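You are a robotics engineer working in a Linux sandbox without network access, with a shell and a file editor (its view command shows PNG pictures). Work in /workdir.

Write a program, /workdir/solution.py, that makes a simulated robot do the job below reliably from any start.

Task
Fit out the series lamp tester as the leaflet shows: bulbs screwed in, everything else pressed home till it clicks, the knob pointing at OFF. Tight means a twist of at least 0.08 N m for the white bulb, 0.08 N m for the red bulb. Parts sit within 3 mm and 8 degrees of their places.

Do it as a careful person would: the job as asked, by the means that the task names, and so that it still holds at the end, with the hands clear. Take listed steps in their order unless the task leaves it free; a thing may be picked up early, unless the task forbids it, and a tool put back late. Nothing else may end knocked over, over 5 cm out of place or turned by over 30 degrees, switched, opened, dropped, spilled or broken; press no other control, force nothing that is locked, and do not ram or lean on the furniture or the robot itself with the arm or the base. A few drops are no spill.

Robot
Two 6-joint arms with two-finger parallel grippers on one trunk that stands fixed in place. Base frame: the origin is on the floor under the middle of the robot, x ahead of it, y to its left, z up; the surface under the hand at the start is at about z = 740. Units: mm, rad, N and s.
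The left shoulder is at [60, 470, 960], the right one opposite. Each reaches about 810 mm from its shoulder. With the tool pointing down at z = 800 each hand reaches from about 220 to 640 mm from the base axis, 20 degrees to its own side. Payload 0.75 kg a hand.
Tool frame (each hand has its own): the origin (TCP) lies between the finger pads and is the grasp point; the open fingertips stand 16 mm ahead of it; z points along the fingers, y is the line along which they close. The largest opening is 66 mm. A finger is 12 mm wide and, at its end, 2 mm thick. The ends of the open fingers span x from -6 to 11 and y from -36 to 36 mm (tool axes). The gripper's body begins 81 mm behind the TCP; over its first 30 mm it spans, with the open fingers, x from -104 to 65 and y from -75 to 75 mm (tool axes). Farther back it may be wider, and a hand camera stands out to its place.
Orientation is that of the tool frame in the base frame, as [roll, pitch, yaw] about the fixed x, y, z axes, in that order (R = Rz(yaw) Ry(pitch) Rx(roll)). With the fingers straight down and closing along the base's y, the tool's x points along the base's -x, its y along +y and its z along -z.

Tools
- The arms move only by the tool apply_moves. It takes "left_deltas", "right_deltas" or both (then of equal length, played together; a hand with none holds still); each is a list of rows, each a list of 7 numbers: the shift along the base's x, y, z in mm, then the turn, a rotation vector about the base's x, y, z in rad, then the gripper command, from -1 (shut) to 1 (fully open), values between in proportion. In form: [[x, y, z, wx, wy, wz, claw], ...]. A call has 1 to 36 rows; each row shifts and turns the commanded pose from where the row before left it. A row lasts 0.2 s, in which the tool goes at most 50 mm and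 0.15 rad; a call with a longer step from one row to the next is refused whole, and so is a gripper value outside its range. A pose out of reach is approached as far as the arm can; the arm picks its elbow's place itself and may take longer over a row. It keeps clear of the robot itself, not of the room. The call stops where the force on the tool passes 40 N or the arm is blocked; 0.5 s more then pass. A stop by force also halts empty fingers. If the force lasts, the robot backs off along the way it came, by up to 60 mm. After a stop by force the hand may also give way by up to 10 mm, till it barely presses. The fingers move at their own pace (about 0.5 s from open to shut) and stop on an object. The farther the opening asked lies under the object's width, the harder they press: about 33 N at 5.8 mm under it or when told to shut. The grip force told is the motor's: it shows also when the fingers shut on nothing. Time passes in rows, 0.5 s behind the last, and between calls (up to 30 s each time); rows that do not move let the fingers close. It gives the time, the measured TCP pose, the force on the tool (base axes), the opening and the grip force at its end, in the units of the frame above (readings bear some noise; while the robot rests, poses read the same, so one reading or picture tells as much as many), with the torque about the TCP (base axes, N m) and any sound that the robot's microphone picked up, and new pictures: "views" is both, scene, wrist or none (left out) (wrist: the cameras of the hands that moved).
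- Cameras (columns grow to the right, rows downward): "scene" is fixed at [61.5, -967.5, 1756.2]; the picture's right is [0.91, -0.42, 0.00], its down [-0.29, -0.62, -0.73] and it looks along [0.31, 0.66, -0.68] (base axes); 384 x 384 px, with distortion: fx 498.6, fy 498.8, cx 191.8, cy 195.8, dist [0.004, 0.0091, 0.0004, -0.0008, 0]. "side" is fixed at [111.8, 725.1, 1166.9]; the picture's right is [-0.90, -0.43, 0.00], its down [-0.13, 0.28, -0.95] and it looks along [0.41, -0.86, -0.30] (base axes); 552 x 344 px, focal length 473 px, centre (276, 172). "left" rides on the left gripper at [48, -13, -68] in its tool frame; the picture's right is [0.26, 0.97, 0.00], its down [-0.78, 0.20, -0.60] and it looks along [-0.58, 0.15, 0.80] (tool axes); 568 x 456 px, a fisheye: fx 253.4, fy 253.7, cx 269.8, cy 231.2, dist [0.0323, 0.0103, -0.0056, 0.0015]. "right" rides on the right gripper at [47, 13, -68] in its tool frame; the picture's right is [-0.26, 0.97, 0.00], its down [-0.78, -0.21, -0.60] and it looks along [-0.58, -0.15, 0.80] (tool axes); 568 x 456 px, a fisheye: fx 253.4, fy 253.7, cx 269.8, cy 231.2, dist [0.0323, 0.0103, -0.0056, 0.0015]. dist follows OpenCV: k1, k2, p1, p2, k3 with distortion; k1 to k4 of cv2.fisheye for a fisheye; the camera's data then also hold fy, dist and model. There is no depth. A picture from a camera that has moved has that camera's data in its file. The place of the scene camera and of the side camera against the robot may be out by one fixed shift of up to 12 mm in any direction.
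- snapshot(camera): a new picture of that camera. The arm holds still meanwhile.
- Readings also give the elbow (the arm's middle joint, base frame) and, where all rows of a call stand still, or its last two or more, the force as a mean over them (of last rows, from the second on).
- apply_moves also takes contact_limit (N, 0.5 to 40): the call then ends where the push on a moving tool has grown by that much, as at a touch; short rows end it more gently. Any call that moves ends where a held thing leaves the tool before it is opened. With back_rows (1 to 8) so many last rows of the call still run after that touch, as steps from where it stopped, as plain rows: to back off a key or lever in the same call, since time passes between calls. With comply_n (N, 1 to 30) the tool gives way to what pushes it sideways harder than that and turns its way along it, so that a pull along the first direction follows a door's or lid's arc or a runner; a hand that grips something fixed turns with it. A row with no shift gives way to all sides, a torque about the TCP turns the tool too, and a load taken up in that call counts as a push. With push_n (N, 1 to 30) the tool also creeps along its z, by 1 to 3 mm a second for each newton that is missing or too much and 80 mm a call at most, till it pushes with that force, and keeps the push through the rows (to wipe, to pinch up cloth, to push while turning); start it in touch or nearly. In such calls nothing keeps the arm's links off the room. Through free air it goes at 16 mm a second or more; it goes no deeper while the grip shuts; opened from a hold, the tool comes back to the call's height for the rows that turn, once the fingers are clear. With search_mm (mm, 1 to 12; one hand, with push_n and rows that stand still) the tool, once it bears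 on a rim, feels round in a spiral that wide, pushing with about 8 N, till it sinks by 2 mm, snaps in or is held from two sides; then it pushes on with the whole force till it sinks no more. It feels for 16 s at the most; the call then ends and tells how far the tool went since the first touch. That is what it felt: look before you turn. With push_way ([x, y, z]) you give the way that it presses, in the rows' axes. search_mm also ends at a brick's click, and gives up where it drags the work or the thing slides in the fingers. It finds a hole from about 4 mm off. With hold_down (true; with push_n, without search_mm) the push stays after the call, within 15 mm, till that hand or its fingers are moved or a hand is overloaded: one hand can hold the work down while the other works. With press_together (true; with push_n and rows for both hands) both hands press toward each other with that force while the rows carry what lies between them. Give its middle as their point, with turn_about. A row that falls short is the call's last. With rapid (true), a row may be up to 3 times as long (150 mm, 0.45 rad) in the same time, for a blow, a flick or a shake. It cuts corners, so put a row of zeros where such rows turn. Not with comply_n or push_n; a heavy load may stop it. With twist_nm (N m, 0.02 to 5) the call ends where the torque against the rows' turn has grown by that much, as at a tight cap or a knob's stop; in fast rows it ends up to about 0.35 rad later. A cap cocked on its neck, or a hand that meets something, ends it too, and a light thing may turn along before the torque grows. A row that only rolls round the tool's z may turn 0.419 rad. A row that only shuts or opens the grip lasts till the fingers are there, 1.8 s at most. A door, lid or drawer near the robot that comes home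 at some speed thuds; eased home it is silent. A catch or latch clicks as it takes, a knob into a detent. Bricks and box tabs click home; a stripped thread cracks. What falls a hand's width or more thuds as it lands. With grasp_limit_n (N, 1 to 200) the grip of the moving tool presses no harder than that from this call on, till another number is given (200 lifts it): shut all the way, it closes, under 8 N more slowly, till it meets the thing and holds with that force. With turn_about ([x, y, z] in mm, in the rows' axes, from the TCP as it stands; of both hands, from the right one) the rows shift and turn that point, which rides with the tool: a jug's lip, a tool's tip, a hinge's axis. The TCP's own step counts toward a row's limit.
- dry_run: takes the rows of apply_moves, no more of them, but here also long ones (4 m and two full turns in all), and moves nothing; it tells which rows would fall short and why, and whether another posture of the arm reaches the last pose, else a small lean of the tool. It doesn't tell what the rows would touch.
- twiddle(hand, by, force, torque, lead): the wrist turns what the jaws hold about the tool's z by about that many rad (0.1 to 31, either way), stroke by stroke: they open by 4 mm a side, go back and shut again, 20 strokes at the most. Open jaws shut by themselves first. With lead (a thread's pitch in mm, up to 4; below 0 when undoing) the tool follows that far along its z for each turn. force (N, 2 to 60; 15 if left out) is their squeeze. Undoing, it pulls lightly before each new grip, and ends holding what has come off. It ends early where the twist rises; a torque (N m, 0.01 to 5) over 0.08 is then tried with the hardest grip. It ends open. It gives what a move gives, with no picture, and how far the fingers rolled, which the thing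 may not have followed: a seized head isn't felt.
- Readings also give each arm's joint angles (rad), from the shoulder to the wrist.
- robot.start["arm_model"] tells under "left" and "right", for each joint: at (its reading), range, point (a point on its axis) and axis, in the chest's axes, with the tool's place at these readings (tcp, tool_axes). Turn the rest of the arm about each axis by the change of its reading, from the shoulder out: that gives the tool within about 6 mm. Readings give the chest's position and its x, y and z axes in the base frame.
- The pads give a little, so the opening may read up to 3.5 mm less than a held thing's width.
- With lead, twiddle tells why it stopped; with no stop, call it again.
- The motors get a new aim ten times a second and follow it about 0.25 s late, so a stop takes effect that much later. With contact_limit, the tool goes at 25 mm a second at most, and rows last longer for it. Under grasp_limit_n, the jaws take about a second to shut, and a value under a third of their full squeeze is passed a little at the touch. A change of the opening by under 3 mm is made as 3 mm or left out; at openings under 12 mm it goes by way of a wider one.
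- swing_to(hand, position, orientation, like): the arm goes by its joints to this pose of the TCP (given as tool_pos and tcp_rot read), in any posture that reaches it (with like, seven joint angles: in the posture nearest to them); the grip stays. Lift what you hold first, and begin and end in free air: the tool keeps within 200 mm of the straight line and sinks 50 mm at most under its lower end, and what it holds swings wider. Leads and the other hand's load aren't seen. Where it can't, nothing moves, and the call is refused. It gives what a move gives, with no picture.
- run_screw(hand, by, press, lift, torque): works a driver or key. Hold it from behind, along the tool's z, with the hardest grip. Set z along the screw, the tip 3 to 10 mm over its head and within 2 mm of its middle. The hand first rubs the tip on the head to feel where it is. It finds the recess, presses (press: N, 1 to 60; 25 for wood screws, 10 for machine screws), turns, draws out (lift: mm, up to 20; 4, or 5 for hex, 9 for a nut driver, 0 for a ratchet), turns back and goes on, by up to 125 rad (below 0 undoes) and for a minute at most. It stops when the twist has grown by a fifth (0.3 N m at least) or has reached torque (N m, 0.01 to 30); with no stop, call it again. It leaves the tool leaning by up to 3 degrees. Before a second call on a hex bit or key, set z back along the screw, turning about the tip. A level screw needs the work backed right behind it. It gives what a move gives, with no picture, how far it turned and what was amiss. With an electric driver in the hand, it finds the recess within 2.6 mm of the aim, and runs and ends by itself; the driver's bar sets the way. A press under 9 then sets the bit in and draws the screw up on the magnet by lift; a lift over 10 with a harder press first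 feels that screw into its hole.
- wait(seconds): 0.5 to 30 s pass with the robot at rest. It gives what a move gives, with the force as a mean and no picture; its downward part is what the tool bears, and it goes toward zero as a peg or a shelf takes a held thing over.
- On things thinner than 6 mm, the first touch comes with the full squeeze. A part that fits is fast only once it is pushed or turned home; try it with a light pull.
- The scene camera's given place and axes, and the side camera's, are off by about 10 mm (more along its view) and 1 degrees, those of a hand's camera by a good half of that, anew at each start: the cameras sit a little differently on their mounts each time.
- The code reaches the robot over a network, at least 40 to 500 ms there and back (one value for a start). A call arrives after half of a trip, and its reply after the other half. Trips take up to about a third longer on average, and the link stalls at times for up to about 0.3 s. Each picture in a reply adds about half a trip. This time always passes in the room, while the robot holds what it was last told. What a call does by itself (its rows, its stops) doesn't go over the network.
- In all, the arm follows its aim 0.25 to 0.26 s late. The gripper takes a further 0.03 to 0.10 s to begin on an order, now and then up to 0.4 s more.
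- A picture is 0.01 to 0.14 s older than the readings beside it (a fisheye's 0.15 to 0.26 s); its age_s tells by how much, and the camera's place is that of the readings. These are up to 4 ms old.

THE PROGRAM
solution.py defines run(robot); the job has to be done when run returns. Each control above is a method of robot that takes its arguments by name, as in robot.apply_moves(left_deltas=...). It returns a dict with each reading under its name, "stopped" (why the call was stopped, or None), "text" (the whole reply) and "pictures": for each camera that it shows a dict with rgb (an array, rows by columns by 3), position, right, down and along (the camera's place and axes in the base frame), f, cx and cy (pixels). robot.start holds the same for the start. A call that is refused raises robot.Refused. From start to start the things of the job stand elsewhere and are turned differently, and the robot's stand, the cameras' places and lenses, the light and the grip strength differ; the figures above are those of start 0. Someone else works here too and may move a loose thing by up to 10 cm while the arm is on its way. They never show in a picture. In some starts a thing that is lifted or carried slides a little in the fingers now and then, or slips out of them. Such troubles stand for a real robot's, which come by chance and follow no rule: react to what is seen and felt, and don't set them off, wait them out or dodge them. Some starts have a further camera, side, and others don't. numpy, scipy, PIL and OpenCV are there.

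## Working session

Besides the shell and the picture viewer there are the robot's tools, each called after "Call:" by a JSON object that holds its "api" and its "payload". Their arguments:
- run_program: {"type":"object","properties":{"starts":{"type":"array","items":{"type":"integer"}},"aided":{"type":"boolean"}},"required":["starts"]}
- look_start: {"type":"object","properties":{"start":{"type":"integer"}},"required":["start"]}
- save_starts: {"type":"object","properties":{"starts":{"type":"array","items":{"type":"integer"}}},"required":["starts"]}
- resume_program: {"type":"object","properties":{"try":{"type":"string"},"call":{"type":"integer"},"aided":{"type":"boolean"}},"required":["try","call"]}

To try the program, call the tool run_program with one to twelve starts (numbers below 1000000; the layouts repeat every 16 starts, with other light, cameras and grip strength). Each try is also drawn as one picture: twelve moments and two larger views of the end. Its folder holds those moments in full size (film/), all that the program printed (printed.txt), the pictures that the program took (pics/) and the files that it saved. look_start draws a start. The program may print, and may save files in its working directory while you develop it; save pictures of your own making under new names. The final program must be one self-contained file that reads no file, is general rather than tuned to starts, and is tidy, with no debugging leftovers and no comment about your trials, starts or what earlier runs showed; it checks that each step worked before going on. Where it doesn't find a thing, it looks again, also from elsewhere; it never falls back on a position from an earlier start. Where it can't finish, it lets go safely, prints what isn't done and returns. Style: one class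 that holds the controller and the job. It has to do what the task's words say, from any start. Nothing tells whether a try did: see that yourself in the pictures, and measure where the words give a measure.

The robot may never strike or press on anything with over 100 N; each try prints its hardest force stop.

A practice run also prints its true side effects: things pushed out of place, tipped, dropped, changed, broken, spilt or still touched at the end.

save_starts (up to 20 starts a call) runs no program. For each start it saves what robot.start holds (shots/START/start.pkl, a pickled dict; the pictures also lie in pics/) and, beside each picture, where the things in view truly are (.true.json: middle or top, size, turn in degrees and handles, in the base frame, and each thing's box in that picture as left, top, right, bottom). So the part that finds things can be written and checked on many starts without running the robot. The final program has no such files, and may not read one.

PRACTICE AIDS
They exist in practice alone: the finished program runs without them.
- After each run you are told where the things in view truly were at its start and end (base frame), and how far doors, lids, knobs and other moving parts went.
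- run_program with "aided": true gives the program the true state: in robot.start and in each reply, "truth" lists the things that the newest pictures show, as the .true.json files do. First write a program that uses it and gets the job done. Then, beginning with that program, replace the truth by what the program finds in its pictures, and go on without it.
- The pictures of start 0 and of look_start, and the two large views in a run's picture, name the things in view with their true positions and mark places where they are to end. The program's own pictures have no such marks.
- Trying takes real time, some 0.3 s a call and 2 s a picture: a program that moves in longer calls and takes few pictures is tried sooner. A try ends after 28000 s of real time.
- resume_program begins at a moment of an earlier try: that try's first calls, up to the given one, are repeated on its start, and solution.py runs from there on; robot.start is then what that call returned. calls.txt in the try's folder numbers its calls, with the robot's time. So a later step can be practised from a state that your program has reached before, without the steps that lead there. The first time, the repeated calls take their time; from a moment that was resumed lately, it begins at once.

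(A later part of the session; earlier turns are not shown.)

```bash
cd /workdir && cat src/d_world.py src/e_hand.py
```

```text
# ---------------------------------------------------------------- the things of the job

(CREAM, CHINA, STEEL, GREY, BLACK, BAKELITE, SLOT, WOOD, BOARD, TABLE, MAT, RED, ORANGE, SHELL, BRASS, YELLOW,
 GREEN, BLUE) = range(18)
# Per paint: hue (two log ratios), the way in which it varies most, its spread along and across that, its log brightness.
PAINTS = np.array([
    [0.05, -0.18, -0.82, 0.025, 0.018, 4.97, 5.50], [0.03, -0.11, -0.92, 0.039, 0.018, 4.92, 5.56],
    [0.03, -0.09, -0.92, 0.050, 0.019, 4.44, 5.44], [0.08, -0.18, -1.35, 0.038, 0.021, 4.41, 5.02],
    [0.05, -0.14, -1.18, 0.189, 0.067, 3.26, 4.49], [0.045, -0.075, -0.9, 0.040, 0.022, 3.25, 4.9],
    [0.37, -0.36, -1.17, 0.164, 0.087, 2.63, 3.79], [0.32, -0.36, -1.06, 0.072, 0.025, 3.35, 4.67],
    [0.18, -0.35, -1.10, 0.036, 0.022, 4.19, 5.04], [0.18, -0.23, -1.00, 0.040, 0.019, 3.75, 4.97],
    [-0.17, -0.20, -0.16, 0.022, 0.021, 4.20, 4.80], [1.05, -0.22, -0.11, 0.298, 0.065, 3.91, 4.94],
    [0.55, -1.26, -1.48, 0.319, 0.065, 3.81, 4.92], [0.45, -1.00, -1.44, 0.456, 0.075, 3.47, 4.48],
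    [0.30, -0.86, -1.37, 0.112, 0.028, 3.86, 4.84], [0.21, -1.09, -1.53, 0.269, 0.030, 3.76, 5.18],
    [-0.46, -0.50, 0.71, 0.086, 0.032, 3.94, 5.08], [-0.37, 0.29, -0.43, 0.085, 0.024, 3.96, 5.17]], np.float32)
WARMER_IN_SHADE = np.float32(np.isin(np.arange(len(PAINTS)), (BAKELITE, WOOD)) * 0.12)
BOARD_TOP, PLATE = 9.0, 48.8
LAMPS = {"red bulb": (52.0, 40.0), "white bulb": (52.0, 115.0)}
CUPS = {"green capacitor": (-45.0, 20.0, 17.5, GREEN), "blue capacitor": (-45.0, 75.0, 15.0, BLUE),
        "yellow capacitor": (-45.0, 125.0, 12.5, YELLOW)}
JACKS = [(-12.0, -45.0), (-47.0, -45.0), (-82.0, -45.0)]
FUSE_BASES = [(50.0, -45.0), (50.0, -115.0)]
NEON, SHAFT = (4.0, -3.0), (-55.0, -118.0)
BULB_RINGS = [(75.0, 225.0), (75.0, 305.0)]
LINK_HOLDERS = [(-10.0, -225.0), (-55.0, -225.0), (-100.0, -225.0)]
FUSE_HOLDERS = [(70.0, -225.0), (70.0, -300.0)]


def bench():
    """The tester on its job board: origin on the table under its middle, x away from its front."""
    z = PLATE
    pieces = [Box(0, 0, 0, BOARD_TOP, 250, 720, BOARD), Box(0, 0, BOARD_TOP, z - 0.4, 210, 330, WOOD),
              Box(0, 0, z - 0.4, z, 200, 320, CREAM)]
    for (x, y), ring in zip(LAMPS.values(), (RED, GREY)):
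        pieces += [Round(x, y, z, z + 0.1, 33.5, ring), Round(x, y, z, z + 2.5, 28.7, CHINA),
                   Round(x, y, z + 2.5, z + 25, 20.8, CHINA, bore=(12.9, 20, SHELL, SHELL))]
    for x, y, r, paint in CUPS.values():
        pieces += [Round(x, y, z, z + 0.1, r + 7.5, paint),
                   Round(x, y, z, z + 13, r + 2.9, BLACK, bore=(r + 0.6, 12.8, BLACK, paint))]
    for x, y in JACKS:
        for side in (-9.5, 9.5):
            pieces += [Round(x, y + side, z, z + 15, 6.2, RED), Box(x, y + side, z + 15, z + 15.05, 4.3, 4.3, SLOT)]
    for x, y in FUSE_BASES:
        pieces += [Box(x, y, z, z + 15.6, 66, 32, CHINA)]
        pieces += [Box(x + side, y, z + 15.6, z + 15.65, 11, 3.1, SLOT) for side in (-18, 18)]
    pieces += [Round(*NEON, z, z + 2.4, 10.4, GREY), Round(*NEON, z + 2.4, z + 9.5, 4.3, STEEL),
               Round(*SHAFT, z, z + 2.1, 8, BRASS), Round(*SHAFT, z + 2.1, z + 14.4, 2.9, STEEL)]
    z = BOARD_TOP
    pieces += [Round(x, y, z, z + 17, 21.2, WOOD, bore=(15.2, 16.9, WOOD, WOOD)) for x, y in BULB_RINGS]
    pieces += [Round(x, y, z, z + 3.5, r + 5.5, WOOD, bore=(r + 0.5, 3.4, WOOD, BOARD))
               for x, y, r in ((-75, 215, 12.5), (-20, 265, 15), (-75, 315, 17.5))]
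    for x, y in LINK_HOLDERS:
        pieces += [Box(x, y, z, z + 15, 18, 38, WOOD)] + [Box(x, y + side, z + 15, z + 15.05, 5.8, 5.8, SLOT) for side in (-9.5, 9.5)]
    for x, y in FUSE_HOLDERS:
        pieces += [Box(x, y, z, z + 13, 60, 26, WOOD)] + [Box(x + side, y, z + 13, z + 13.05, 12.8, 5.8, SLOT) for side in (-18, 18)]
    pieces += [Round(x, -305, z, z + 8, 2.0, STEEL) for x in (-25, -90)]
    return Solid(pieces)


class Kind:
    """A sort of part. Its own frame has z up as it is fitted, and the origin in the middle of its main piece.

    spins: in how many turns about z it looks the same.  sockets: its fitted poses.  sink: how far it goes into them.
    pinches: (the axis that the jaws close along, the points that they may hold).  stands: what may be up when it is set down.
    twins: turns that lay the main piece on itself but give the part another look.  mark: tells twins apart by brightness,
    as points on an end face that are lighter, points that are darker, and by how much at least.  holders: its places on the board."""

    def __init__(self, name, pieces, spins, sockets, sink, pinches, stands, twins, mark=None, holders=()):
        self.name, self.solid, self.paint, self.sink, self.mark = name, Solid(pieces), pieces[0].paint, sink, mark
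        self.spins, self.twins, self.pinches = pose(rot_z(around(spins))), pose(np.array(twins)), pinches
        self.sockets, self.holders = ([at(*place) for place in places] for places in (sockets, holders))
        self.round = not isinstance(pieces[0], Box)
        self.rests = np.array([frame(up, EX).T for up in ([EX, EZ, -EZ] if self.round else [EX, EY, EZ, -EZ])])
        self.skin = self.solid.skin(4.0)
        self.skin = self.skin[self.solid.distance(self.skin) > -0.5]
        self.foot, self.top, self.size = self.skin[:, 2].min(), self.skin[:, 2].max(), np.linalg.norm(self.skin, axis=1).max()
        self.stands = [pose(frame(up, EY).T, -(self.skin @ unit(up)).min() * EZ) for up in stands]
        bulk = [piece for piece in pieces if piece.distance(piece.centre) < -0.7]
        points = [piece.skin(1.5) for piece in bulk]
        paints, points = np.repeat([piece.paint for piece in bulk], list(map(len, points))), np.concatenate(points)
        chosen = np.random.default_rng(0).permutation(np.flatnonzero(self.solid.distance(points) > -0.3))[:160]
        points, self.dot_paints = points[chosen], paints[chosen]
        self.normals = np.float32(unit(np.stack([self.solid.distance(points + e) - self.solid.distance(points - e) for e in np.eye(3)], 1)))
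        self.dots = np.float32(np.c_[points - 0.3 * self.normals, np.ones(len(points))])


def kinds():
    """The parts, in the leaflet's order."""
    def grid(x=(0,), y=(0,), z=(0,)):
        return np.stack(combinations(x, y, z), 1)

    ends = [np.eye(3), rot_x(np.pi)]
    pointer = np.linspace([4, 0, 9.1], [13, 0, 9.1], 8)
    beside = np.concatenate([pointer @ rot_z(a) for a in (-0.9, -0.6, 0.6, 0.9)])
    made = [
        Kind("lens", [Round(0, 0, -6.7, 6.7, 9, ORANGE), Round(0, 0, 6.7, 9.9, 9, ORANGE, 5.5)],
             spins=24, sockets=[(*NEON, PLATE + 9.1)], sink=7.1, pinches=[(EY, grid(z=(0, 3)))], stands=[EZ, EX], twins=ends,
             mark=(circle(7, -6.7, 2), circle(2.5, -6.7, 1), 0.07)),
        Kind("knob", [Round(0, 0, -8.9, 8.9, 16, BAKELITE, 15.4), Box(8.2, 0, 8.9, 9.3, 12.5, 2.8, STEEL)],
             spins=1, sockets=[(*SHAFT, PLATE + 11.2)], sink=12.1, pinches=[(R @ EY, grid(z=(1,))) for R in rot_z(around(24)[:12])],
             stands=[EZ, EX], twins=[end @ spin for end in ends for spin in rot_z(around(72))], mark=(pointer, beside, 0.15)),
        Kind("link", [Box(0, 0, -11.85, 11.85, 12.7, 32.7, BAKELITE, 2.4)] + [Round(0, y, -25.5, -11.85, 1.4, STEEL) for y in (-9.5, 9.5)],
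             spins=2, sockets=[(x, y, PLATE + 27) for x, y in JACKS], sink=14.0,
             pinches=[(EY, grid(x=(-2, 2), z=(-2, 4))), (EX, grid(y=(-7, 0, 7), z=(0, 4)))], stands=[EX, EY, -EZ], twins=ends,
             holders=[(x, y, BOARD_TOP + 27) for x, y in LINK_HOLDERS]),
        Kind("fuse", [Box(0, 0, -11, 11, 55.9, 21.8, CHINA, 2.6)] + [Box(x, 0, -22.8, -11, 9.9, 1.6, BRASS) for x in (-18, 18)],
             spins=2, sockets=[(x, y, PLATE + 26.6) for x, y in FUSE_BASES], sink=12.0,
             pinches=[(EY, grid(x=(-22, -11, 0, 11, 22), z=(0, 5))), (EX, grid(z=(0, 3))), (EZ, grid(y=(-3, 0, 3)))],
             stands=[EX, EY, -EZ], twins=rot_x(around(4)), holders=[(x, y, BOARD_TOP + 24) for x, y in FUSE_HOLDERS])]
    for name, (x, y, r, paint) in CUPS.items():
        made.append(Kind(name, [Round(0, 0, -25.3, 25.3, r, paint), Round(0, 0, 25.3, 25.35, r - 2.8, BAKELITE)],
                         spins=24, sockets=[(x, y, PLATE + 25.5)], sink=12.8, pinches=[(EY, grid(z=(-10, 0, 8, 16)))],
                         stands=[EZ, EX], twins=ends))
    for (name, place), paint in zip(LAMPS.items(), (RED, CHINA)):
        made.append(Kind(name, [Ball(0, 22.5, paint), Round(0, 0, -26.9, -11.3, 12.8, paint, 18), Round(0, 0, -46.2, -26.9, 12.8, STEEL),
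                                Round(0, 0, -51.5, -46.2, 5.7, STEEL, 12.8)],
                         spins=24, sockets=[(*place, PLATE + 66)], sink=10.0, pinches=[(EY, grid())], stands=[(0.978, 0, 0.208)],
                         twins=ends[:1], holders=[(x, y, BOARD_TOP + 51.5) for x, y in BULB_RINGS]))
    return {kind.name: kind for kind in made}


# ---------------------------------------------------------------- the hand

# Cross-sections of a finger in tool axes: z, least x, greatest x, thickness.
FINGER = np.array([[15.8, -2.3, 7.3, 1.6], [6.8, -5.8, 10.2, 2.4], [-3.2, -9.1, 11.0, 8.4], [-15.2, -13.4, 13.6, 12.1],
                   [-27.2, -17.7, 16.2, 16.0], [-36.2, -20.8, 17.1, 20.4], [-41.2, -22.7, 21.8, 20.2],
                   [-46.2, -24.4, 26.4, 19.1], [-51.2, -26.3, 26.7, 19.7], [-56.2, -26.7, 24.5, 19.6],
                   [-71.2, -23.6, 20.1, 19.3], [-82.0, -23.6, 20.1, 19.3]])
TIP = np.array([2.5, 0.0, 15.8])
FINGER_LEAN = 0.099


def finger_corners(gap, side):
    z, x0, x1, thick = FINGER.T
    inner = gap / 2 + 0.14 + FINGER_LEAN * (TIP[2] - z)
    return np.stack([np.c_[x, side * y, z] for x, y in ((x0, inner), (x1, inner), (x1, inner + thick), (x0, inner + thick))], 1)


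def finger_mask(lens, mount, gap):
    """The pixels that the fingers cover."""
    mask = np.zeros((lens.height, lens.width), np.uint8)
    for side in (-1, 1):
        C = finger_corners(gap, side)
        C = np.concatenate([np.linspace(a, b, 3, endpoint=False) for a, b in zip(C, C[1:])] + [C[-1:]])
        rings = np.concatenate([np.linspace(C[:, k], C[:, (k + 1) % 4], 4, endpoint=False, axis=1) for k in range(4)], 1)
        U = np.round(lens.project(apply(inv(mount), rings)) * 16).astype(np.int32)
        V = np.roll(U, 1, 1)
        for quad in np.stack([U[:-1], V[:-1], V[1:], U[1:]], 2).reshape(-1, 4, 2):
            cv2.fillConvexPoly(mask, quad, 1, 8, 4)
    return mask


def finger_edges(gap):
    """Points along the edges of the fingers' front parts, with their tangents."""
    points, ways = [], []
    t = spaced(6, 1)[:, None, None]
    for side in (-1, 1):
        C = finger_corners(gap, side)
        runs = [(C[:9, 0], C[1:10, 0]), (C[:7, 1], C[1:8, 1]), (C[:7, 2], C[1:8, 2]), (C[0], np.roll(C[0], 1, 0))]
        for a, b in runs:
            points.append((a + (b - a) * t).reshape(-1, 3))
            ways.append((b - a + 0 * t).reshape(-1, 3))
    return np.concatenate(points), unit(np.concatenate(ways))


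def finger_points(gap):
    points = []
    for side in (-1, 1):
        C = finger_corners(gap, side).reshape(len(FINGER), -1)
        for z in np.r_[TIP[2]:-10:-3.2, -13:-82:-7.5]:
            ring = np.array([np.interp(-z, -FINGER[:, 0], c) for c in C.T]).reshape(4, 3)
            for a, b in zip(ring, np.roll(ring, 1, 0)):
                points.append(np.linspace(a, b, int(np.linalg.norm(b - a) / (4.5 if z > -10 else 9)) + 1, endpoint=False))
    return np.concatenate(points)


def body_points(side):
    """Points on the gripper's rail, its two cameras and the wrist."""
    body = Solid([Box(-7.5, 0, -100, -70, 65, 150, BLACK), Box(52, -14 * side, -92, -64, 28, 28, BLACK),
                  Box(-82, 0, -132, -92, 44, 46, BLACK), Box(-10, 0, -210, -100, 80, 70, BLACK)])
    points = np.concatenate([piece.skin(step) for piece, step in zip(body.pieces, (15, 14, 16, 28))])
    return points[body.distance(points) > -1]
```

```bash
cd /workdir && cat src/f_vision.py
```

```text
# ---------------------------------------------------------------- seeing

def tones(rgb):
    """Hue as two log ratios, and log brightness."""
    v = np.log(np.maximum(rgb, 0) + 12.0)
    return np.stack([v[..., 0] - v[..., 1], v[..., 2] - v[..., 1], v.mean(-1)], -1)


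def mismatch(tone, paint):
    """The squared distance of tones from a paint, in units of its spread."""
    p, light = PAINTS[paint], tone[..., 2]
    warmer = WARMER_IN_SHADE[paint] * np.maximum(4.1 - light, 0)
    a, b = tone[..., 0] - p[..., 0] - warmer, tone[..., 1] - p[..., 1] + warmer
    c, s = np.cos(p[..., 2]), np.sin(p[..., 2])
    hue = (((a * c + b * s) / p[..., 3]) ** 2 + ((b * c - a * s) / p[..., 4]) ** 2) / np.maximum(5.0 - light, 1) ** 2
    return hue + (np.maximum(p[..., 5] - light, 0) / 0.12) ** 2 + (np.maximum(light - p[..., 6], 0) / 0.1) ** 2


def likeness(tone, paint, slack=1.0):
    """How well tones suit a paint, from 0 to 1."""
    return 1 / (1 + (mismatch(tone, paint) / (12 * slack ** 2)) ** 2)


def density(tone, paint):
    p = PAINTS[paint]
    return 0.16 / (1 + mismatch(tone, paint) / 6) ** 4 / (p[..., 3] * p[..., 4] * (p[..., 6] - p[..., 5] + 0.3))


def sample(image, uv):
    flat = uv.reshape(-1, 2).astype(np.float32)
    n, depth = len(flat), image.shape[2:]
    grid = np.resize(flat, (n // 1024 + 1, 1024, 2))
    return cv2.remap(image, grid, None, cv2.INTER_LINEAR).reshape(-1, *depth)[:n].reshape(uv.shape[:-1] + depth)


class View:
    """One picture of a hand's camera, with the camera's pose."""

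    def __init__(self, rgb, lens, camera, fingers, gain):
        self.raw, self.lens, self.camera, self.fingers = rgb, lens, camera, fingers
        self.hidden = (cv2.dilate(fingers, np.ones((7, 7), np.uint8)) > 0) | lens.rim
        self.balance(gain)

    def balance(self, gain):
        self.image = np.uint16(cv2.GaussianBlur(self.raw * np.float32(64 * np.asarray(gain)), (0, 0), 0.6))

    @property
    def eye(self):
        return self.camera[:3, 3]

    def project(self, P):
        return self.lens.project((P - self.eye) @ self.camera[:3, :3])

    def rays(self, uv):
        return self.lens.rays(uv) @ self.camera[:3, :3].T

    def sees(self, uv):
        u, v = np.round(uv[..., 0]).astype(int), np.round(uv[..., 1]).astype(int)
        ok = (u >= 0) & (u < self.lens.width) & (v >= 0) & (v < self.lens.height)
        ok[ok] = ~self.hidden[v[ok], u[ok]]
        return ok

    def colours(self, uv):
        return sample(self.image, uv) / np.float32(64)

    def cast(self, things, uv):
        """Depth, thing, piece and paint behind each pixel; `things` lists (solid, pose)."""
        rays = self.rays(uv)
        depth, (thing, piece, paint) = np.full(len(uv), np.inf), np.full((3, len(uv)), -1)
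        for k, (solid, T) in enumerate(things):
            d, i, p = solid.cast((self.eye - T[:3, 3]) @ T[:3, :3], rays @ T[:3, :3])
            first = d < depth
            depth[first], thing[first], piece[first], paint[first] = d[first], k, i[first], p[first]
        return depth, thing, piece, paint

    def normals(self, P, ways):
        uv = self.project(P)
        return uv, unit(self.project(P + 0.01 * ways) - uv)[:, ::-1] * [1, -1]

    def edges(self, things, reach, spacing=3.0, slack=1.0):
        """Find the outline of the first of `things` near where it should be; the others may hide it."""
        solid, T = things[0]
        P, ways, owner = solid.outline((self.eye - T[:3, 3]) @ T[:3, :3], spacing / self.lens.f[0])
        P = apply(T, P)
        uv, normal = self.normals(P, ways @ T[:3, :3].T)
        ok = self.sees(uv)
        P, uv, normal, owner = P[ok], uv[ok], normal[ok], owner[ok]
        _, thing, piece, paint = self.cast(things, np.r_[uv - 0.7 * normal, uv + 0.7 * normal])
        own, paint = ((thing == 0) & (piece == np.tile(owner, 2))).reshape(2, -1), paint.reshape(2, -1)
        ok = own.any(0) & ((paint[0] != paint[1]) | (thing.reshape(2, -1) != 0).any(0))
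        flip = ~own[0]
        normal[flip], paint[:, flip] = -normal[flip], paint[::-1, flip]
        return Edges(self, P[ok], uv[ok], normal[ok], paint[0, ok], paint[1, ok], reach, slack)


class Edges:
    """Model points and, across each, the places in the picture that look like its edge."""

    def __init__(self, view, P, uv, normal, inner, outer, reach, slack):
        self.P, self.uv, self.normal, self.inner, self.outer, self.view = P, uv, normal, inner, outer, view
        t = np.arange(-reach - 3, reach + 4)
        line = uv[:, None] + t[:, None] * normal[:, None]
        along = normal[:, None, ::-1] * [0.6, -0.6]
        c = (view.colours(line + along) + view.colours(line - along)) / 2
        slope = np.linalg.norm(c[:, 2:] - c[:, :-2], axis=-1)[:, 1:-1]
        before, here, after = slope[:, :-2], slope[:, 1:-1], slope[:, 2:]
        a, b = c[:, 1:-5], c[:, 5:-1]
        step = np.linalg.norm(b - a, axis=-1) / (np.linalg.norm(a + b, axis=-1) / 2 + 30)
        seen = view.sees(line)
        i, j = np.nonzero((here >= before) & (here > after) & (step > 0.06) & seen[:, 1:-5] & seen[:, 5:-1])
        a, b = tones(a[i, j]), tones(b[i, j])
        suits = likeness(a, inner[i], slack)
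        beyond = np.where(outer[i] >= 0, likeness(b, outer[i], slack), 0.8)
        beyond *= np.clip(1.3 - likeness(b, inner[i], slack) / (suits + 0.02), 0.1, 1)
        score = np.zeros(here.shape)
        score[i, j] = np.clip(step[i, j] / 0.25, 0, 1) * np.sqrt(suits * beyond)
        shift = (before - after) / np.minimum(2 * (before - 2 * here + after), -1e-6)
        best = np.argsort(-score, 1)[:, :3]
        self.score = np.take_along_axis(score, best, 1)
        self.offset = np.take_along_axis(t[3:-3] + np.clip(shift, -0.5, 0.5), best, 1)

    def jacobian(self, pivot):
        g = np.stack([((self.view.project(self.P + 0.01 * e) - self.uv) * self.normal).sum(1) for e in np.eye(3)], 1) * 100
        return np.c_[g, np.cross(self.P - pivot, g)]


def agreement(offset, score, moved, scale):
    """For each model point: its best edge's weight and offset, were the point moved so."""
    w = score / (1 + ((offset - moved[..., None]) / scale) ** 2) ** 2
    best = w.argmax(-1)[..., None]
    return np.take_along_axis(w, best, -1)[..., 0], np.take_along_axis(np.broadcast_to(offset, w.shape), best, -1)[..., 0]


def align(edge_sets, pivot, prior, pull, scales, start=None):
    """The nudge about `pivot` that lays model edges on seen ones, held toward `pull` by the weights `prior`.

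    Also gives the information from the edges alone and the share of them that was found."""
    J = np.concatenate([e.jacobian(pivot) for e in edge_sets])
    offset, score = (np.concatenate([getattr(e, name) for e in edge_sets]) for name in ("offset", "score"))
    x = np.zeros(6) if start is None else start
    for scale in scales:
        w, target = agreement(offset, score, J @ x, scale)
        w = w / (4 * scale ** 2)
        H = J.T @ (J * w[:, None])
        x = np.linalg.solve(H + prior, J.T @ (w * target) + prior @ pull)
    return x, H, agreement(offset, score, J @ x, 1.5)[0].sum() / (len(J) + 5)


def weights(shift, angle):
    """Information of a pose known to so many mm and rad."""
    return np.diag(np.r_[np.ones(3) / np.square(shift), np.ones(3) / np.square(angle)])


def moved(T, pivot, x):
    return shifted(turned_about(T, pivot, x[3:]), x[:3])


def locate_camera(view, things, shift, angle):
    """Correct the view's camera by the first of `things`, from a pose good to about `shift` and `angle`."""
    guess, prior = view.camera, weights(shift, angle)
    reach = int(np.clip(3 * view.lens.f[0] * np.hypot(angle, shift / 200), 4, 36))
    slack = 1.0 if reach < 10 else 1.6
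    while True:
        edges = view.edges(things, reach, 3.0 if reach < 10 else 7.0, slack)
        if len(edges.P) < 30:
            view.camera = guess
            return np.zeros((6, 6)), 0.0
        start = None
        if reach > 12:
            turns = np.stack(np.meshgrid(*[np.linspace(-1, 1, 15) * reach / view.lens.f[0]] * 3), -1).reshape(-1, 3)
            few = slice(None, None, len(edges.P) // 250 + 1)
            votes = agreement(edges.offset[few], edges.score[few], turns @ edges.jacobian(view.eye)[few, 3:].T, reach / 6)[0]
            start = np.r_[0, 0, 0, turns[votes.sum(1).argmax()]]
        scales = np.geomspace(reach / 3.5, max(reach / 12, 0.6), 10)
        x, H, found = align([edges], view.eye, prior, difference(view.camera, guess), scales, start)
        view.camera = nudged(view.camera, -x)
        if reach <= 3:
            return H, found
        reach = max(3, reach // 3)


def locate_mount(lens, mount, shots):
    """The camera's pose on the hand, from (picture, opening) pairs that show the fingers against something light."""
    given = mount
    for reach in (48, 32, 16, 8, 4, 3):
        sets = []
        for rgb, gap in shots:
            view = View(rgb, lens, mount, np.zeros(rgb.shape[:2], np.uint8), 1.0)
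            mask = finger_mask(lens, mount, gap)
            P, ways = finger_edges(gap)
            uv, normal = view.normals(P, ways)
            ok = view.sees(uv + 4 * normal) & view.sees(uv - 4 * normal)
            P, uv, normal = P[ok], uv[ok], normal[ok]
            a, b = (mask[tuple(np.round(uv + s * normal).astype(int).T[::-1])] for s in (-1.6, 1.6))
            normal[b > a] *= -1
            ok = a != b
            sets.append(Edges(view, P[ok], uv[ok], normal[ok], np.full(ok.sum(), BLACK), np.full(ok.sum(), -1), reach, 2.0))
        x, _, found = align(sets, mount[:3, 3], weights(6, 0.015), difference(mount, given), np.geomspace(reach, reach / 6, 10))
        mount = nudged(mount, -x)
    return mount, found


def plan_view(view, solid, height):
    """The rough pose of the bench in a view whose camera is given in the robot's frame, and how well it matches."""
    cell, paints = 4.0, (CREAM, CREAM, RED, BLUE, GREEN, YELLOW, BOARD)
    x, y = np.meshgrid(np.arange(50, 1100, cell), np.arange(-750, 750, cell), indexing="ij")
    uv = view.project(np.stack([x, y, np.full_like(x, height + PLATE)], -1))
    tone, seen = tones(view.colours(uv)), view.sees(uv)
    maps = [cv2.GaussianBlur(np.float32(likeness(tone, paint, 1.5) * seen), (0, 0), 1.5) for paint in paints]
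    u, v = combinations(*[np.arange(-50, 51) * cell] * 2)
    best = 0.0, None
    for yaw in np.radians(np.arange(-32, 33, 4)):
        top = solid.cast(np.array([0, 0, 1e5]), unit(np.c_[u, v, np.full_like(u, PLATE - 1e5)] @ rot_z(yaw)))[2].reshape(101, 101)
        score = 0
        for paint, seen_paint in zip(paints, maps):
            mask = top == paint
            template = np.float32(mask / max(mask.sum(), 1) - ~mask / (~mask).sum())
            score = score + np.sqrt(cv2.filter2D(seen_paint, -1, template, borderType=cv2.BORDER_CONSTANT).clip(0)) / len(paints)
        k = score.argmax()
        if score.flat[k] > best[0]:
            best = score.flat[k], pose(rot_z(yaw), [x.flat[k], y.flat[k], height])
    return best


def white_balance(view, things, casts):
    """Balance the view by the plate and the board in it; `casts` gathers the camera's colour cast over its pictures."""
    uv = view.lens.pixels[::8, ::8].reshape(-1, 2)
    uv = uv[view.sees(uv)]
    paint, colours, exposures = view.cast(things, uv)[3], sample(view.raw, uv), []
    for which, wanted in ((CREAM, [215, 202, 167]), (BOARD, [132, 108, 73])):
        if (paint == which).sum() > 80:
            seen = np.median(colours[paint == which], 0)
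            gain = np.log(wanted / np.maximum(seen, 1))
            exposures.append(gain[1])
            if seen.max() < 235:
                casts.append(gain - gain[1])
    gain = np.exp(np.median(casts or [np.zeros(3)], 0) + np.clip(np.mean(exposures or [0]), -0.3, 0.3))
    view.balance(gain)
    return gain
```

```bash
cd /workdir && cat src/g_find.py src/h_space.py
```

```text
# ---------------------------------------------------------------- finding the parts

GROUND = (TABLE, MAT, BOARD, WOOD)


def floor_height(x, y):
    """The height of the table, the job board or the tester's plate."""
    return np.where((np.abs(x) < 105) & (np.abs(y) < 165), PLATE, BOARD_TOP * ((np.abs(x) < 125) & (np.abs(y) < 360)))


class Part:
    """A part where it was last seen or left; `socket` is its place once it is fitted."""

    def __init__(self, kind, T):
        self.kind, self.socket = kind, None
        self.put(T)

    def put(self, T):
        self.pose, self.middle, self.thing, self.patches = T, T[:3, 3], (self.kind.solid, T), None


class Clues:
    """For a view at half its size: which pixels show a paint that the bench and the table don't account for."""

    def __init__(self, view, bench):
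        self.view, self.tone = view, tones(view.image[::2, ::2] / np.float32(64))
        down = -view.rays(view.lens.pixels[::2, ::2])[..., 2]
        self.footprint = np.float32((2 * (view.eye[2] - 20) / view.lens.f[0] / np.maximum(down, 0.05)) ** 2)
        self.blind, self.maps = view.hidden[::2, ::2] | (down < 0.2), {}
        depth, _, _, paint = view.cast([(bench, np.eye(4))], view.lens.pixels[::4, ::4].reshape(-1, 2))
        size = view.hidden[::4, ::4].shape
        self.depth, paint = np.float32(depth.reshape(size).clip(0, 5000)), paint.reshape(size).repeat(2, 0).repeat(2, 1)
        self.ground = np.max([density(self.tone, p) for p in GROUND], 0)
        plain = np.uint8(((self.ground > 1.5) | (paint >= 0)) & ~self.blind)
        patches = cv2.connectedComponents(cv2.morphologyEx(plain, cv2.MORPH_OPEN, np.ones((3, 3), np.uint8)))[1]
        near_bench = np.bincount(patches.ravel(), paint.ravel() >= 0) > 20
        self.plain = np.float32(np.where(patches > 0, (near_bench | (np.bincount(patches.ravel()) > 2500))[patches], -1))
        for p in set(np.unique(paint)) - {-1, *GROUND}:
            near = cv2.dilate(np.uint8(paint == p), np.ones((5, 5), np.uint8)) > 0
            self.ground[near] = np.maximum(self.ground[near], 2 * density(self.tone[near], p))

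    def of(self, paint):
        """From -1, against the paint, to 1; patches too large for a part count little."""
        if paint not in self.maps:
            own = density(self.tone, paint)
            values = np.float32((own - self.ground - 0.1) / (own + self.ground + 0.1) * ~self.blind)
            patches = cv2.connectedComponents(cv2.erode(np.uint8(values > 0), np.ones((3, 3), np.uint8)))[1]
            large = np.bincount(patches.ravel(), self.footprint.ravel()) > 4500
            large = cv2.dilate(np.uint8(large[patches] & (patches > 0)), np.ones((5, 5), np.uint8)) > 0
            self.maps[paint] = np.minimum(values, np.where(large, np.float32(0.3), np.float32(1)))
        return self.maps[paint]

    def shows(self, P, slack):
        uv = self.view.project(P)
        return self.view.sees(uv) & (sample(self.depth, uv / 4) > np.linalg.norm(P - self.view.eye, axis=-1) - slack)

    def explain(self, part):
        """Take the pixels of a known part out of the search."""
        hull = cv2.convexHull(np.int32(self.view.project(apply(part.pose, part.kind.skin)) / 2 + 0.5))
        self.blind = cv2.fillConvexPoly(np.uint8(self.blind), hull, 1) > 0
        for values in self.maps.values():
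            values[self.blind] = 0


def spots(clues, kind, area, count):
    """The places in an area (x and y ranges) where the views agree on a patch of the kind's paint and size."""
    cell = 4.0
    x, y = np.meshgrid(np.arange(*area[0], cell), np.arange(*area[1], cell), indexing="ij")
    radius, thin = kind.size / cell, -kind.solid.pieces[0].distance(np.zeros(3))
    layers = np.stack([np.stack([x, y, floor_height(x, y) + thin + lift], -1) for lift in (0, 13, 28)]).astype(np.float32)
    total, weight = np.zeros((2,) + layers.shape[:3], np.float32)
    for clue in clues:
        w = clue.shows(layers, 8) * (250 / np.linalg.norm(layers - clue.view.eye, axis=-1)) ** 2
        total += w * sample(clue.of(kind.paint), clue.view.project(layers) / 2)
        weight += w
    votes = np.maximum(total / (weight + 0.3) + 0.5, 0)
    score = ndimage.gaussian_filter(votes, (0, 0.3 * radius, 0.3 * radius)) - ndimage.gaussian_filter(votes, (0, 1.1 * radius, 1.1 * radius))
    best = score.max(0)
    i, j = np.nonzero((best == ndimage.maximum_filter(best, int(1.3 * radius) | 1)) & (best > 0.12))
    order = np.argsort(-best[i, j])[:count]
    return layers[score.argmax(0)[i, j], i, j][order].astype(float)


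def witnesses(clues, point, count):
    """The few views that show a point best, from ways that differ."""
    clues = [clue for clue in clues if clue.shows(point + 8 * np.r_[np.eye(3), -np.eye(3)], 25).sum() >= 5]
    chosen = []
    while clues and len(chosen) < count:
        def cost(clue):
            way = clue.view.eye - point
            apart = min([angle_between(way, other.view.eye - point) for other in chosen] + [0.6])
            return np.linalg.norm(way) / (0.4 + apart)
        chosen.append(min(clues, key=cost))
        clues.remove(chosen[-1])
    return chosen


class Silhouettes:
    """The patches of a kind's paints about a spot, cut from several views for a pinhole camera that faces the spot."""

    HALF = 80

    def __init__(self, clues, kind, spot):
        self.kind, self.cuts = kind, []
        a, b = np.meshgrid(*[np.arange(-self.HALF, self.HALF + 1.0)] * 2)
        for clue in clues:
            facing = pose(frame(spot - clue.view.eye, EX), clue.view.eye)
            f = np.linalg.norm(spot - clue.view.eye)
            uv = clue.view.project(apply(facing, np.stack([a, b, np.full_like(a, f)], -1))) / 2
            matrix = np.array([[f, 0, self.HALF], [0, f, self.HALF], [0, 0, 1]]) @ inv(facing)[:3]
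            self.cuts.append((clue.view.eye, np.float32(matrix), {paint: sample(clue.of(paint), uv) for paint in set(kind.dot_paints)}))

    def cover(self, poses):
        """For each pose: the share of the part's silhouettes that shows its paints, less the share that doesn't."""
        kind, poses, total = self.kind, np.float32(poses), 0
        for eye, matrix, maps in self.cuts:
            way = np.einsum("ni,nij->nj", np.float32(unit(eye - poses[:, :3, 3])), poses[:, :3, :3])
            rows = (matrix @ poses).transpose(1, 0, 2).reshape(-1, 4)
            for paint, values in maps.items():
                own = kind.dot_paints == paint
                u, v, w = (rows @ kind.dots[own].T).reshape(3, len(poses), -1)
                facing = np.maximum(way @ kind.normals[own].T, 0)
                total = total + (cv2.remap(values, u / w, v / w, cv2.INTER_LINEAR) * facing).sum(1)
        return 4 * total / len(self.cuts) / len(kind.dots)

    def search(self, spot, space):
        """For each side that the part may have uppermost: the pose about the spot that covers the patches best."""
        random, sides = np.random.default_rng(1), len(self.kind.rests)
        turns = Rotation.from_rotvec(random.normal(size=(sides * 200, 3)) * 0.2).as_matrix().reshape(sides, 200, 3, 3)
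        turns = turns @ rot_z(around(200)) @ self.kind.rests[:, None]
        poses = pose(turns, spot + random.normal(size=(sides, 200, 3)) * 2 - turns @ self.kind.dots[:, :3].mean(0))
        for count, spread in zip(np.geomspace(12, 1.1, 14).astype(int), np.geomspace(1.0, 0.1, 14)):
            flat = poses.reshape(-1, 4, 4)
            scores = (self.cover(flat) - unrest(self.kind, flat, space)).reshape(poses.shape[:-2])
            if poses.ndim == 5:
                poses, scores = np.take_along_axis(poses, scores.argmax(2)[..., None, None, None], 2)[:, :, 0], scores.max(2)
            best = np.take_along_axis(poses, np.argsort(-scores, 1)[:, :count, None, None], 1)[:, :, None]
            steps = random.normal(size=(sides, count, 60 // count + 5, 6)) * spread
            steps[..., 0, :], steps[..., 1::3, :3], steps[..., 2::3, 3:] = 0, 0, 0
            turns = Rotation.from_rotvec(0.25 * steps[..., 3:].reshape(-1, 3)).as_matrix().reshape(sides, count, -1, 3, 3)
            poses = pose(turns @ best[..., :3, :3], best[..., :3, 3] + 3.5 * steps[..., :3])
        order = np.argsort(-scores.max(1))
        return best[order, 0, 0], scores.max(1)[order]


def unrest(kind, poses, space):
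    """How unlikely these poses are for a part at rest: sunk into something, afloat or askew."""
    gap = space.clearance(poses, kind.dots[::2, :3])
    x, y, z = np.abs(poses[:, 2, :3]).T
    level = np.maximum(z, np.hypot(x, y) if kind.round else np.maximum(x, y))
    return 0.04 * np.maximum(-gap - 1.5, 0) + 0.02 * np.clip(gap - 2.5, 0, 5) + 0.15 * np.arccos(np.minimum(level, 1))


def fine_pose(views, kind, T, others, reaches=(6, 4, 3), prior=weights(5, 0.2)):
    """Lay the part's outline on the edges in the views; also gives the share of it that was found."""
    guess = T
    for reach in reaches:
        edges = [view.edges([(kind.solid, T)] + others, reach, 2.0) for view in views]
        x, _, found = align(edges, T[:3, 3], prior, difference(guess, T), np.geomspace(reach / 2.5, max(reach / 8, 0.6), 6))
        T = nudged(T, x)
    return T, found


def resemblance(views, kind, poses, others):
    """For each pose: how well the part, drawn there, accounts for the pixels that it would cover, from -1 to 1."""
    total, area = np.zeros((2, len(poses)))
    a, b = combinations(*[np.linspace(-kind.size, kind.size, 50)] * 2)
    for view in views:
        middle = poses[0, :3, 3]
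        uv = view.project(middle + np.c_[a, b, 0 * a] @ frame(middle - view.eye, EX).T)
        uv = uv[view.sees(uv)]
        tone = tones(view.colours(uv))
        behind, _, _, paint = view.cast(others, uv)
        ground = np.max([density(tone, p) for p in GROUND] + [density(tone, paint) * (paint >= 0)], 0) + 0.1
        for k, T in enumerate(poses):
            depth, _, _, paint = view.cast([(kind.solid, T)], uv)
            on = (depth < behind + 3) & (paint >= 0)
            own = density(tone[on], paint[on])
            total[k] += ((own - ground[on]) / (own + ground[on])).sum()
            area[k] += on.sum()
    return total / (area.mean() + 20)


def marking(views, kind, poses):
    """For each pose: by how much the part's mark shows where it then would."""
    light, dark, least = kind.mark
    total = np.zeros(len(poses))
    for view in views:
        facing = (poses[:, :3, 2] * unit(view.eye - poses[:, :3, 3])).sum(1) * np.sign(light[0, 2])
        uv = [view.project(apply(poses, points)) for points in (light, dark)]
        seen = view.sees(uv[0]).all(1) & view.sees(uv[1]).all(1)
        a, b = (np.median(tones(view.colours(points))[..., 2], 1) for points in uv)
        total += seen * np.maximum(facing - 0.15, 0) * (a - b - least)
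    return total


def true_twin(views, kind, T, others):
    """The pose turned the way round that the part lies."""
    poses = T @ kind.twins
    return poses[(marking(views, kind, poses) if kind.mark else resemblance(views, kind, poses, others)).argmax()]


def size_up(clues, kind, spot, others, space):
    """The pose of a part of this kind near a spot, and how sure it is that there is one."""
    clues = witnesses(clues, spot, 4)
    if len(clues) < 2:
        return None, 0.0
    views = [clue.view for clue in clues]
    poses, scores = Silhouettes(clues, kind, spot).search(spot, space)
    guesses = [(T, True) for T in poses[scores > max(0.1, scores[0] - 0.15)][:4]]
    best = None, 0.0
    for T, loose in guesses + [(T, False) for T in kind.holders if np.linalg.norm(T[:2, 3] - spot[:2]) < 20]:
        T, _ = fine_pose(views, kind, T, others, (5,))
        T, found = fine_pose(views, kind, true_twin(views, kind, T, others), others, (4, 3))
        sure = found * (resemblance(views, kind, T[None], others) - loose * unrest(kind, T[None], space))[0]
        sure *= max(0, *(sample(clue.of(kind.paint), clue.view.project(apply(T, kind.dots[:, :3] / 2)) / 2).max() for clue in clues))
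        best = max(best, (T, max(sure, 0)), key=lambda entry: entry[1])
    return best


def find_parts(clues, wanted, area, others, space):
    """The parts of the `wanted` kinds (a list, with repeats) that the views show in an area."""
    parts, names = [], [kind.name for kind in wanted]
    for paint in (GREEN, BLUE, YELLOW, RED, ORANGE, CHINA, BAKELITE):
        sightings = []
        for kind in {kind.name: kind for kind in wanted if kind.paint == paint}.values():
            for spot in spots(clues, kind, area, 6 + 2 * names.count(kind.name)):
                sightings.append((*size_up(clues, kind, spot, others, space), kind))
        for T, sure, kind in sorted(sightings, key=lambda entry: -entry[1]):
            apart = all(part.kind.solid.distance(apply(inv(part.pose), apply(T, kind.skin))).min() > -4 for part in parts) if sure else False
            if sure > 0.04 and apart and kind.name in names:
                names.remove(kind.name)
                parts.append(Part(kind, T))
                for clue in clues:
                    clue.explain(parts[-1])
    return parts


class Space:
    """The distance to the nearest thing, up to FAR, on a grid over the table."""

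    CELL, FAR, CORNER, SHAPE = 2.0, 24.0, np.array([-340.0, -560.0, 0.0]), np.array([320, 560, 82])

    def __init__(self, grid=None):
        heights = np.minimum(np.arange(self.SHAPE[2]) * self.CELL, self.FAR)
        self.grid = np.broadcast_to((4 * heights).astype(np.int8), self.SHAPE).copy() if grid is None else grid.copy()

    @classmethod
    def patches(cls, solid, T):
        """The distances round each piece of a thing, with their places in the grid."""
        patches = []
        for piece in solid.pieces:
            skin = apply(T, piece.skin(max(piece.reach / 3, 2.0)))
            low, high = (np.clip((corner - cls.CORNER) / cls.CELL, 0, cls.SHAPE).astype(int)
                         for corner in (skin.min(0) - cls.FAR, skin.max(0) + cls.FAR + 2 * cls.CELL))
            values = np.zeros(high - low, np.int8)
            cells = (np.indices((1, *values.shape[1:])).reshape(3, -1).T + low) * cls.CELL + cls.CORNER
            for i, layer in enumerate(values):
                distance = piece.distance(apply(inv(T), cells + i * cls.CELL * EX))
                layer.flat = np.round(4 * distance.clip(-cls.FAR, cls.FAR))
            patches.append((tuple(map(slice, low, high)), values))
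        return patches

    def add(self, patches):
        for place, values in patches:
            np.minimum(self.grid[place], values, out=self.grid[place])
        return self

    def distance(self, P):
        cells = (P - self.CORNER.astype(P.dtype)) / P.dtype.type(self.CELL)
        x, y = (np.clip(cells[..., k] + 0.5, 0, self.SHAPE[k] - 1).astype(np.int32) for k in (0, 1))
        z = np.clip(cells[..., 2], 0, self.SHAPE[2] - 1.001)
        index, share = (x * self.SHAPE[1] + y) * self.SHAPE[2] + z.astype(np.int32), z % 1
        return np.minimum((self.grid.take(index) * (1 - share) + self.grid.take(index + 1) * share) / 4, P[..., 2])

    def clearance(self, poses, points, needs=0.0):
        """For each pose: by how much the points clear everything, beyond what each needs."""
        chunks = np.array_split(poses.astype(np.float32), len(poses) * len(points) // 100000 + 1)
        return np.concatenate([(self.distance(apply(T, points.astype(np.float32))) - needs).min(1) for T in chunks])


class Heaps:
    """Whatever else stands or lies on the table. Views from above leave its height open, so there are two coarse
    grids of distances: to all that it may fill, and to a mound on its footprint."""

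    CELL, CORNER, SHAPE = 7.0, np.array([-280.0, -644.0, 3.5]), np.array([100, 185, 44])
    X, Y = np.indices(SHAPE[:2]) * CELL + CORNER[:2, None, None]
    LEVELS = CORNER[2] + np.arange(SHAPE[2]) * CELL

    def __init__(self, heights, slopes=(3.5, 1.3)):
        inward = self.CELL * ndimage.distance_transform_edt(heights > 0)
        self.most, self.least = (self.field(self.LEVELS < np.minimum(heights, 5 + slope * inward)[..., None]) for slope in slopes)

    @classmethod
    def unseen(cls):
        """A cautious guess, for the time before the table has been looked over."""
        return cls(np.maximum(np.clip(1.5 * (cls.X - 110), 0, 280), np.clip(2 * (np.abs(cls.Y) - 340), 0, 150)) + 50 * (cls.X > -270), (9, 9))

    @classmethod
    def carved(cls, clues):
        """All that no view shows the bare table or the bench behind."""
        standing, heights = floor_height(cls.X, cls.Y) < PLATE, np.zeros_like(cls.X)
        for z in cls.LEVELS[cls.LEVELS > BOARD_TOP]:
            P = np.c_[cls.X[standing], cls.Y[standing], np.full(standing.sum(), z)]
            plain, other = np.zeros((2, len(P)))
            for clue in clues if len(P) else []:
                uv = clue.view.project(P) / 2
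                shown = sample(clue.plain, uv) * (clue.shows(P, 12) & (sample(np.uint8(clue.blind), uv) == 0))
                plain, other = plain + (shown > 0.5), other + (shown < -0.5)
            standing[standing] = (other > 2.5 * plain) | (plain == 0) & (heights[standing] > 0)
            heights[standing] = z + 1
        return cls(ndimage.grey_closing(ndimage.grey_opening(heights, 3), 7))

    def field(self, filled):
        filled[-1, -1, 0] = True
        outside, inside = (np.float32(ndimage.distance_transform_edt(cells)) for cells in (~filled, filled))
        return self.CELL * np.where(filled, 0.5 - inside, outside - 0.5)

    def clearance(self, poses, points):
        """For each pose: the points' least distances from the heaps at their largest and at their smallest."""
        found = []
        for T in np.array_split(np.float32(poses), len(poses) * len(points) // 100000 + 1):
            cells = ((apply(T, np.float32(points)) - self.CORNER) / self.CELL + 0.5).astype(int)
            cells = np.ravel_multi_index(np.moveaxis(cells, -1, 0), self.SHAPE, mode="clip")
            found.append([grid.ravel()[cells].min(1) for grid in (self.most, self.least)])
        return np.concatenate(found, 1)
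```

```bash
cd /workdir && cat src/i_arm.py src/j_plan.py
```

```text
class Arm:
    """What is known of one arm: where its tool truly is, in the bench's frame, for given readings.

    The state is filtered from sightings of the bench: the base's pose, the joints' zeros, the tool's seat, the joints' scales."""

    SPREAD = np.r_[15, 15, 10, 0.01, 0.01, 0.03, [0.03] * 6, 0.7, 0.7, 1.0, [0.005] * 3, [0.003] * 6]
    REST = np.array([0, 0.4, 1.2, 0, 1.0, 0])

    def __init__(self, name, start):
        self.name, self.side = name, 1 if name == "left" else -1
        self.chain = Chain(start["arm_model"][name], np.array(start["chest position"]))
        picture = start["pictures"][name]
        self.lens, self.gain, self.casts = Lens(picture), np.ones(3), []
        self.mount = self.given_mount = inv(read_pose(start, name)) @ camera_pose(picture)
        self.aim, self.way, self.opening = read_pose(start, name), np.zeros(6), 66.0
        self.body, self.masks, self.load, self.hold = body_points(self.side), {}, None, None
        self.anchor(at(-500, 0, -TABLE_HEIGHT))

    def anchor(self, base):
        """Begin afresh from a rough pose of the robot's base in the bench's frame."""
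        self.rough, self.state, self.doubt, self.last = base, np.zeros(24), np.diag(self.SPREAD ** 2), self.REST

    def frames(self, state):
        return moved(self.rough, np.zeros(3), state[:6]), nudged(np.eye(4), state[12:18])

    def true_posture(self, reading, state=None):
        state = self.state if state is None else state
        return reading + state[6:12] + state[18:] * (reading - self.REST)

    def read_posture(self, q):
        return self.REST + (q - self.REST - self.state[6:12]) / (1 + self.state[18:])

    def tool(self, q, state=None):
        base, seat = self.frames(self.state if state is None else state)
        return base @ self.chain.forward(q) @ seat

    def posture(self, T):
        base, seat = self.frames(self.state)
        return self.chain.inverse(inv(base) @ T @ inv(seat))

    def margin(self, q):
        return self.chain.margin(self.read_posture(q))

    def camera(self, reading, state):
        """The camera's pose at these joint readings, and its slopes by the state."""
        poses = [self.tool(self.true_posture(reading, s), s) @ self.mount for s in state + np.r_[np.zeros((1, 24)), 1e-5 * np.eye(24)]]
        return poses[0], np.stack([difference(T, poses[0]) for T in poses[1:]], 1) * 1e5

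    def expect(self, reading):
        """Where the camera should be, and the covariance of that."""
        travel = np.abs(reading - self.last).sum()
        self.doubt = self.doubt + np.diag(np.r_[[0.002] * 2, np.zeros(4), [2e-7 * travel] * 6, np.zeros(12)])
        self.last = reading
        T, J = self.camera(reading, self.state)
        return T, J @ self.doubt @ J.T

    def learn(self, reading, camera, information):
        noise = 4 * np.linalg.inv(information + weights(50, 0.3)) + np.linalg.inv(weights(0.2, 0.001))
        state = self.state
        for _ in range(3):
            T, J = self.camera(reading, state)
            K = self.doubt @ J.T @ np.linalg.inv(J @ self.doubt @ J.T + noise)
            state = self.state + K @ (difference(camera, T) + J @ (state - self.state))
        self.state, self.doubt = state, self.doubt - K @ J @ self.doubt
        self.doubt = (self.doubt + self.doubt.T) / 2

    def fingers(self, gap):
        if round(gap) not in self.masks:
            self.masks[round(gap)] = finger_mask(self.lens, self.mount, round(gap))
        return self.masks[round(gap)]


def read_pose(reply, name):
    return pose(Rotation.from_euler("xyz", reply[name + "_tcp_rot"]).as_matrix(), reply[name + "_tool_pos"])


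def camera_pose(picture):
    R = np.c_[picture["right"], picture["down"], picture["along"]]
    return pose(Rotation.from_matrix(R).as_matrix(), picture["position"])


# ---------------------------------------------------------------- planning grips

ROOM_TO_TAKE, ROOM_TO_LEAVE = 13.0, 8.0


class Grips:
    """The ways to hold a kind of part: the tool's poses in the part's frame, the widths held and the drawbacks."""

    def __init__(self, kind):
        self.groups, poses, widths, drawbacks = {}, [], [], []
        for axis, points in kind.pinches:
            line = np.arange(0, 40, 0.1)
            width = round(2 * line[(kind.solid.distance(points[0] + line[:, None] * axis) > 0).argmax()])
            pitch, flip, depth, k = combinations(around(48 if len(points) > 8 else 24), (-1, 1), (12, 7), np.arange(len(points)))
            across = frame(axis, EZ)
            R = across @ rot_z(pitch) @ rot_x(flip * np.pi / 2)
            T = pose(R, points[k] - TIP[0] * R[..., 0] - depth[:, None] * R[..., 2])
            hand = np.r_[finger_points(min(width + ROOM_TO_TAKE, 66))[::2], finger_points(width + 2)[::2]]
            free = kind.solid.distance(apply(T, hand)).min(1) > 0.5
            poses.append(T[free])
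            widths.append(np.full(free.sum(), width))
            drawbacks.append((0.015 * depth + 0.012 * np.hypot(*points[k, :2].T) + 0.002 * np.abs(points[k, 2]) + 0.3 * (width > 50))[free])
        self.poses, self.widths, self.drawbacks = map(np.concatenate, (poses, widths, drawbacks))


def hand_points(arm, width, room, thin=1):
    """Points on a hand that closes on, or opens from, this width, and the clearance that each of them needs."""
    points = np.r_[finger_points(min(width + room, 66)), finger_points(width)[:160:2], arm.body][::thin]
    return points, np.interp(-points[:, 2], [-12, 10, 80], [0.3, 1.5, 6.0])


def hardship(arm, tools, width, room, space, heaps, thin=1):
    """For each pose of the tool: how awkward it is to bring the hand there from above; infinite where it can't be."""
    cost = np.full(len(tools), np.inf)
    points, needs = hand_points(arm, width, room, thin)
    few = points[(points @ np.random.default_rng(0).normal(size=(3, 60))).argmax(0)]
    ok = np.flatnonzero((np.float32(tools[:, 2]) @ np.float32(np.c_[few, np.ones(len(few))].T)).min(1) > 0)
    margin = arm.margin(arm.posture(tools[ok]))
    ok, margin = ok[margin > 0], margin[margin > 0]
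    margin = np.minimum(margin, arm.margin(arm.posture(shifted(tools[ok], 45 * EZ))) + 0.08)
    clear = space.clearance(tools[ok], points, needs)
    most, least = heaps.clearance(tools[ok], points[::2])
    cost[ok] = (2.0 * np.maximum(0.2 - margin, 0) + 0.12 * np.maximum(3 - clear, 0) + 0.012 * np.clip(10 - most, 0, 40)
                + 0.06 * np.maximum(4 - least, 0) + 0.15 * (1 + tools[ok, 2, 2]) + 0.8 * np.abs(tools[ok, 2, 1]))
    cost[ok[(clear < 0) | (margin < 0) | (least < -25)]] = np.inf
    return cost


def site_costs(arms, kind, grips, sites, room, space, heaps, thin=1):
    """By site, arm and grip: the least hardship over the part's like turns, and the turn that gives it."""
    costs = np.full((len(sites), len(arms), len(grips.poses), len(kind.spins)), np.inf, np.float32)
    for width in np.unique(grips.widths):
        chosen = grips.widths == width
        held = kind.spins @ grips.poses[chosen, None]
        for k in range(0, len(sites), 12):
            tools = sites[k:k + 12, None, None] @ held
            level = np.abs(tools[..., 2, 1]) < (0.75 if thin == 1 else 0.1)
            for a, arm in enumerate(arms):
                cost = np.full(level.shape, np.inf)
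                cost[level] = hardship(arm, tools[level], width, room, space, heaps, thin)
                costs[k:k + 12, a, chosen] = cost
    return costs.min(-1), costs.argmin(-1)


def first_move(start, spare, goal, drawbacks):
    """The cheapest way from the start to the goal over spare sites, given costs by (site,) arm and grip.

    Gives the arm and the grip of its first move, and the costs of the whole way by where that move ends: the goal comes last."""
    ends, values = np.r_[spare, goal[None]], np.r_[np.full(len(spare), np.inf), 0]
    for _ in range(3):
        onward = (ends + values[:, None, None]).min(0) + drawbacks + 1.0
        values[:-1] = (spare + onward).min((1, 2))
    totals = ends + values[:, None, None] + start + drawbacks + 1.0
    _, arm, grip = np.unravel_index(totals.argmin(), totals.shape)
    return arm, grip, totals[:, arm, grip]
```

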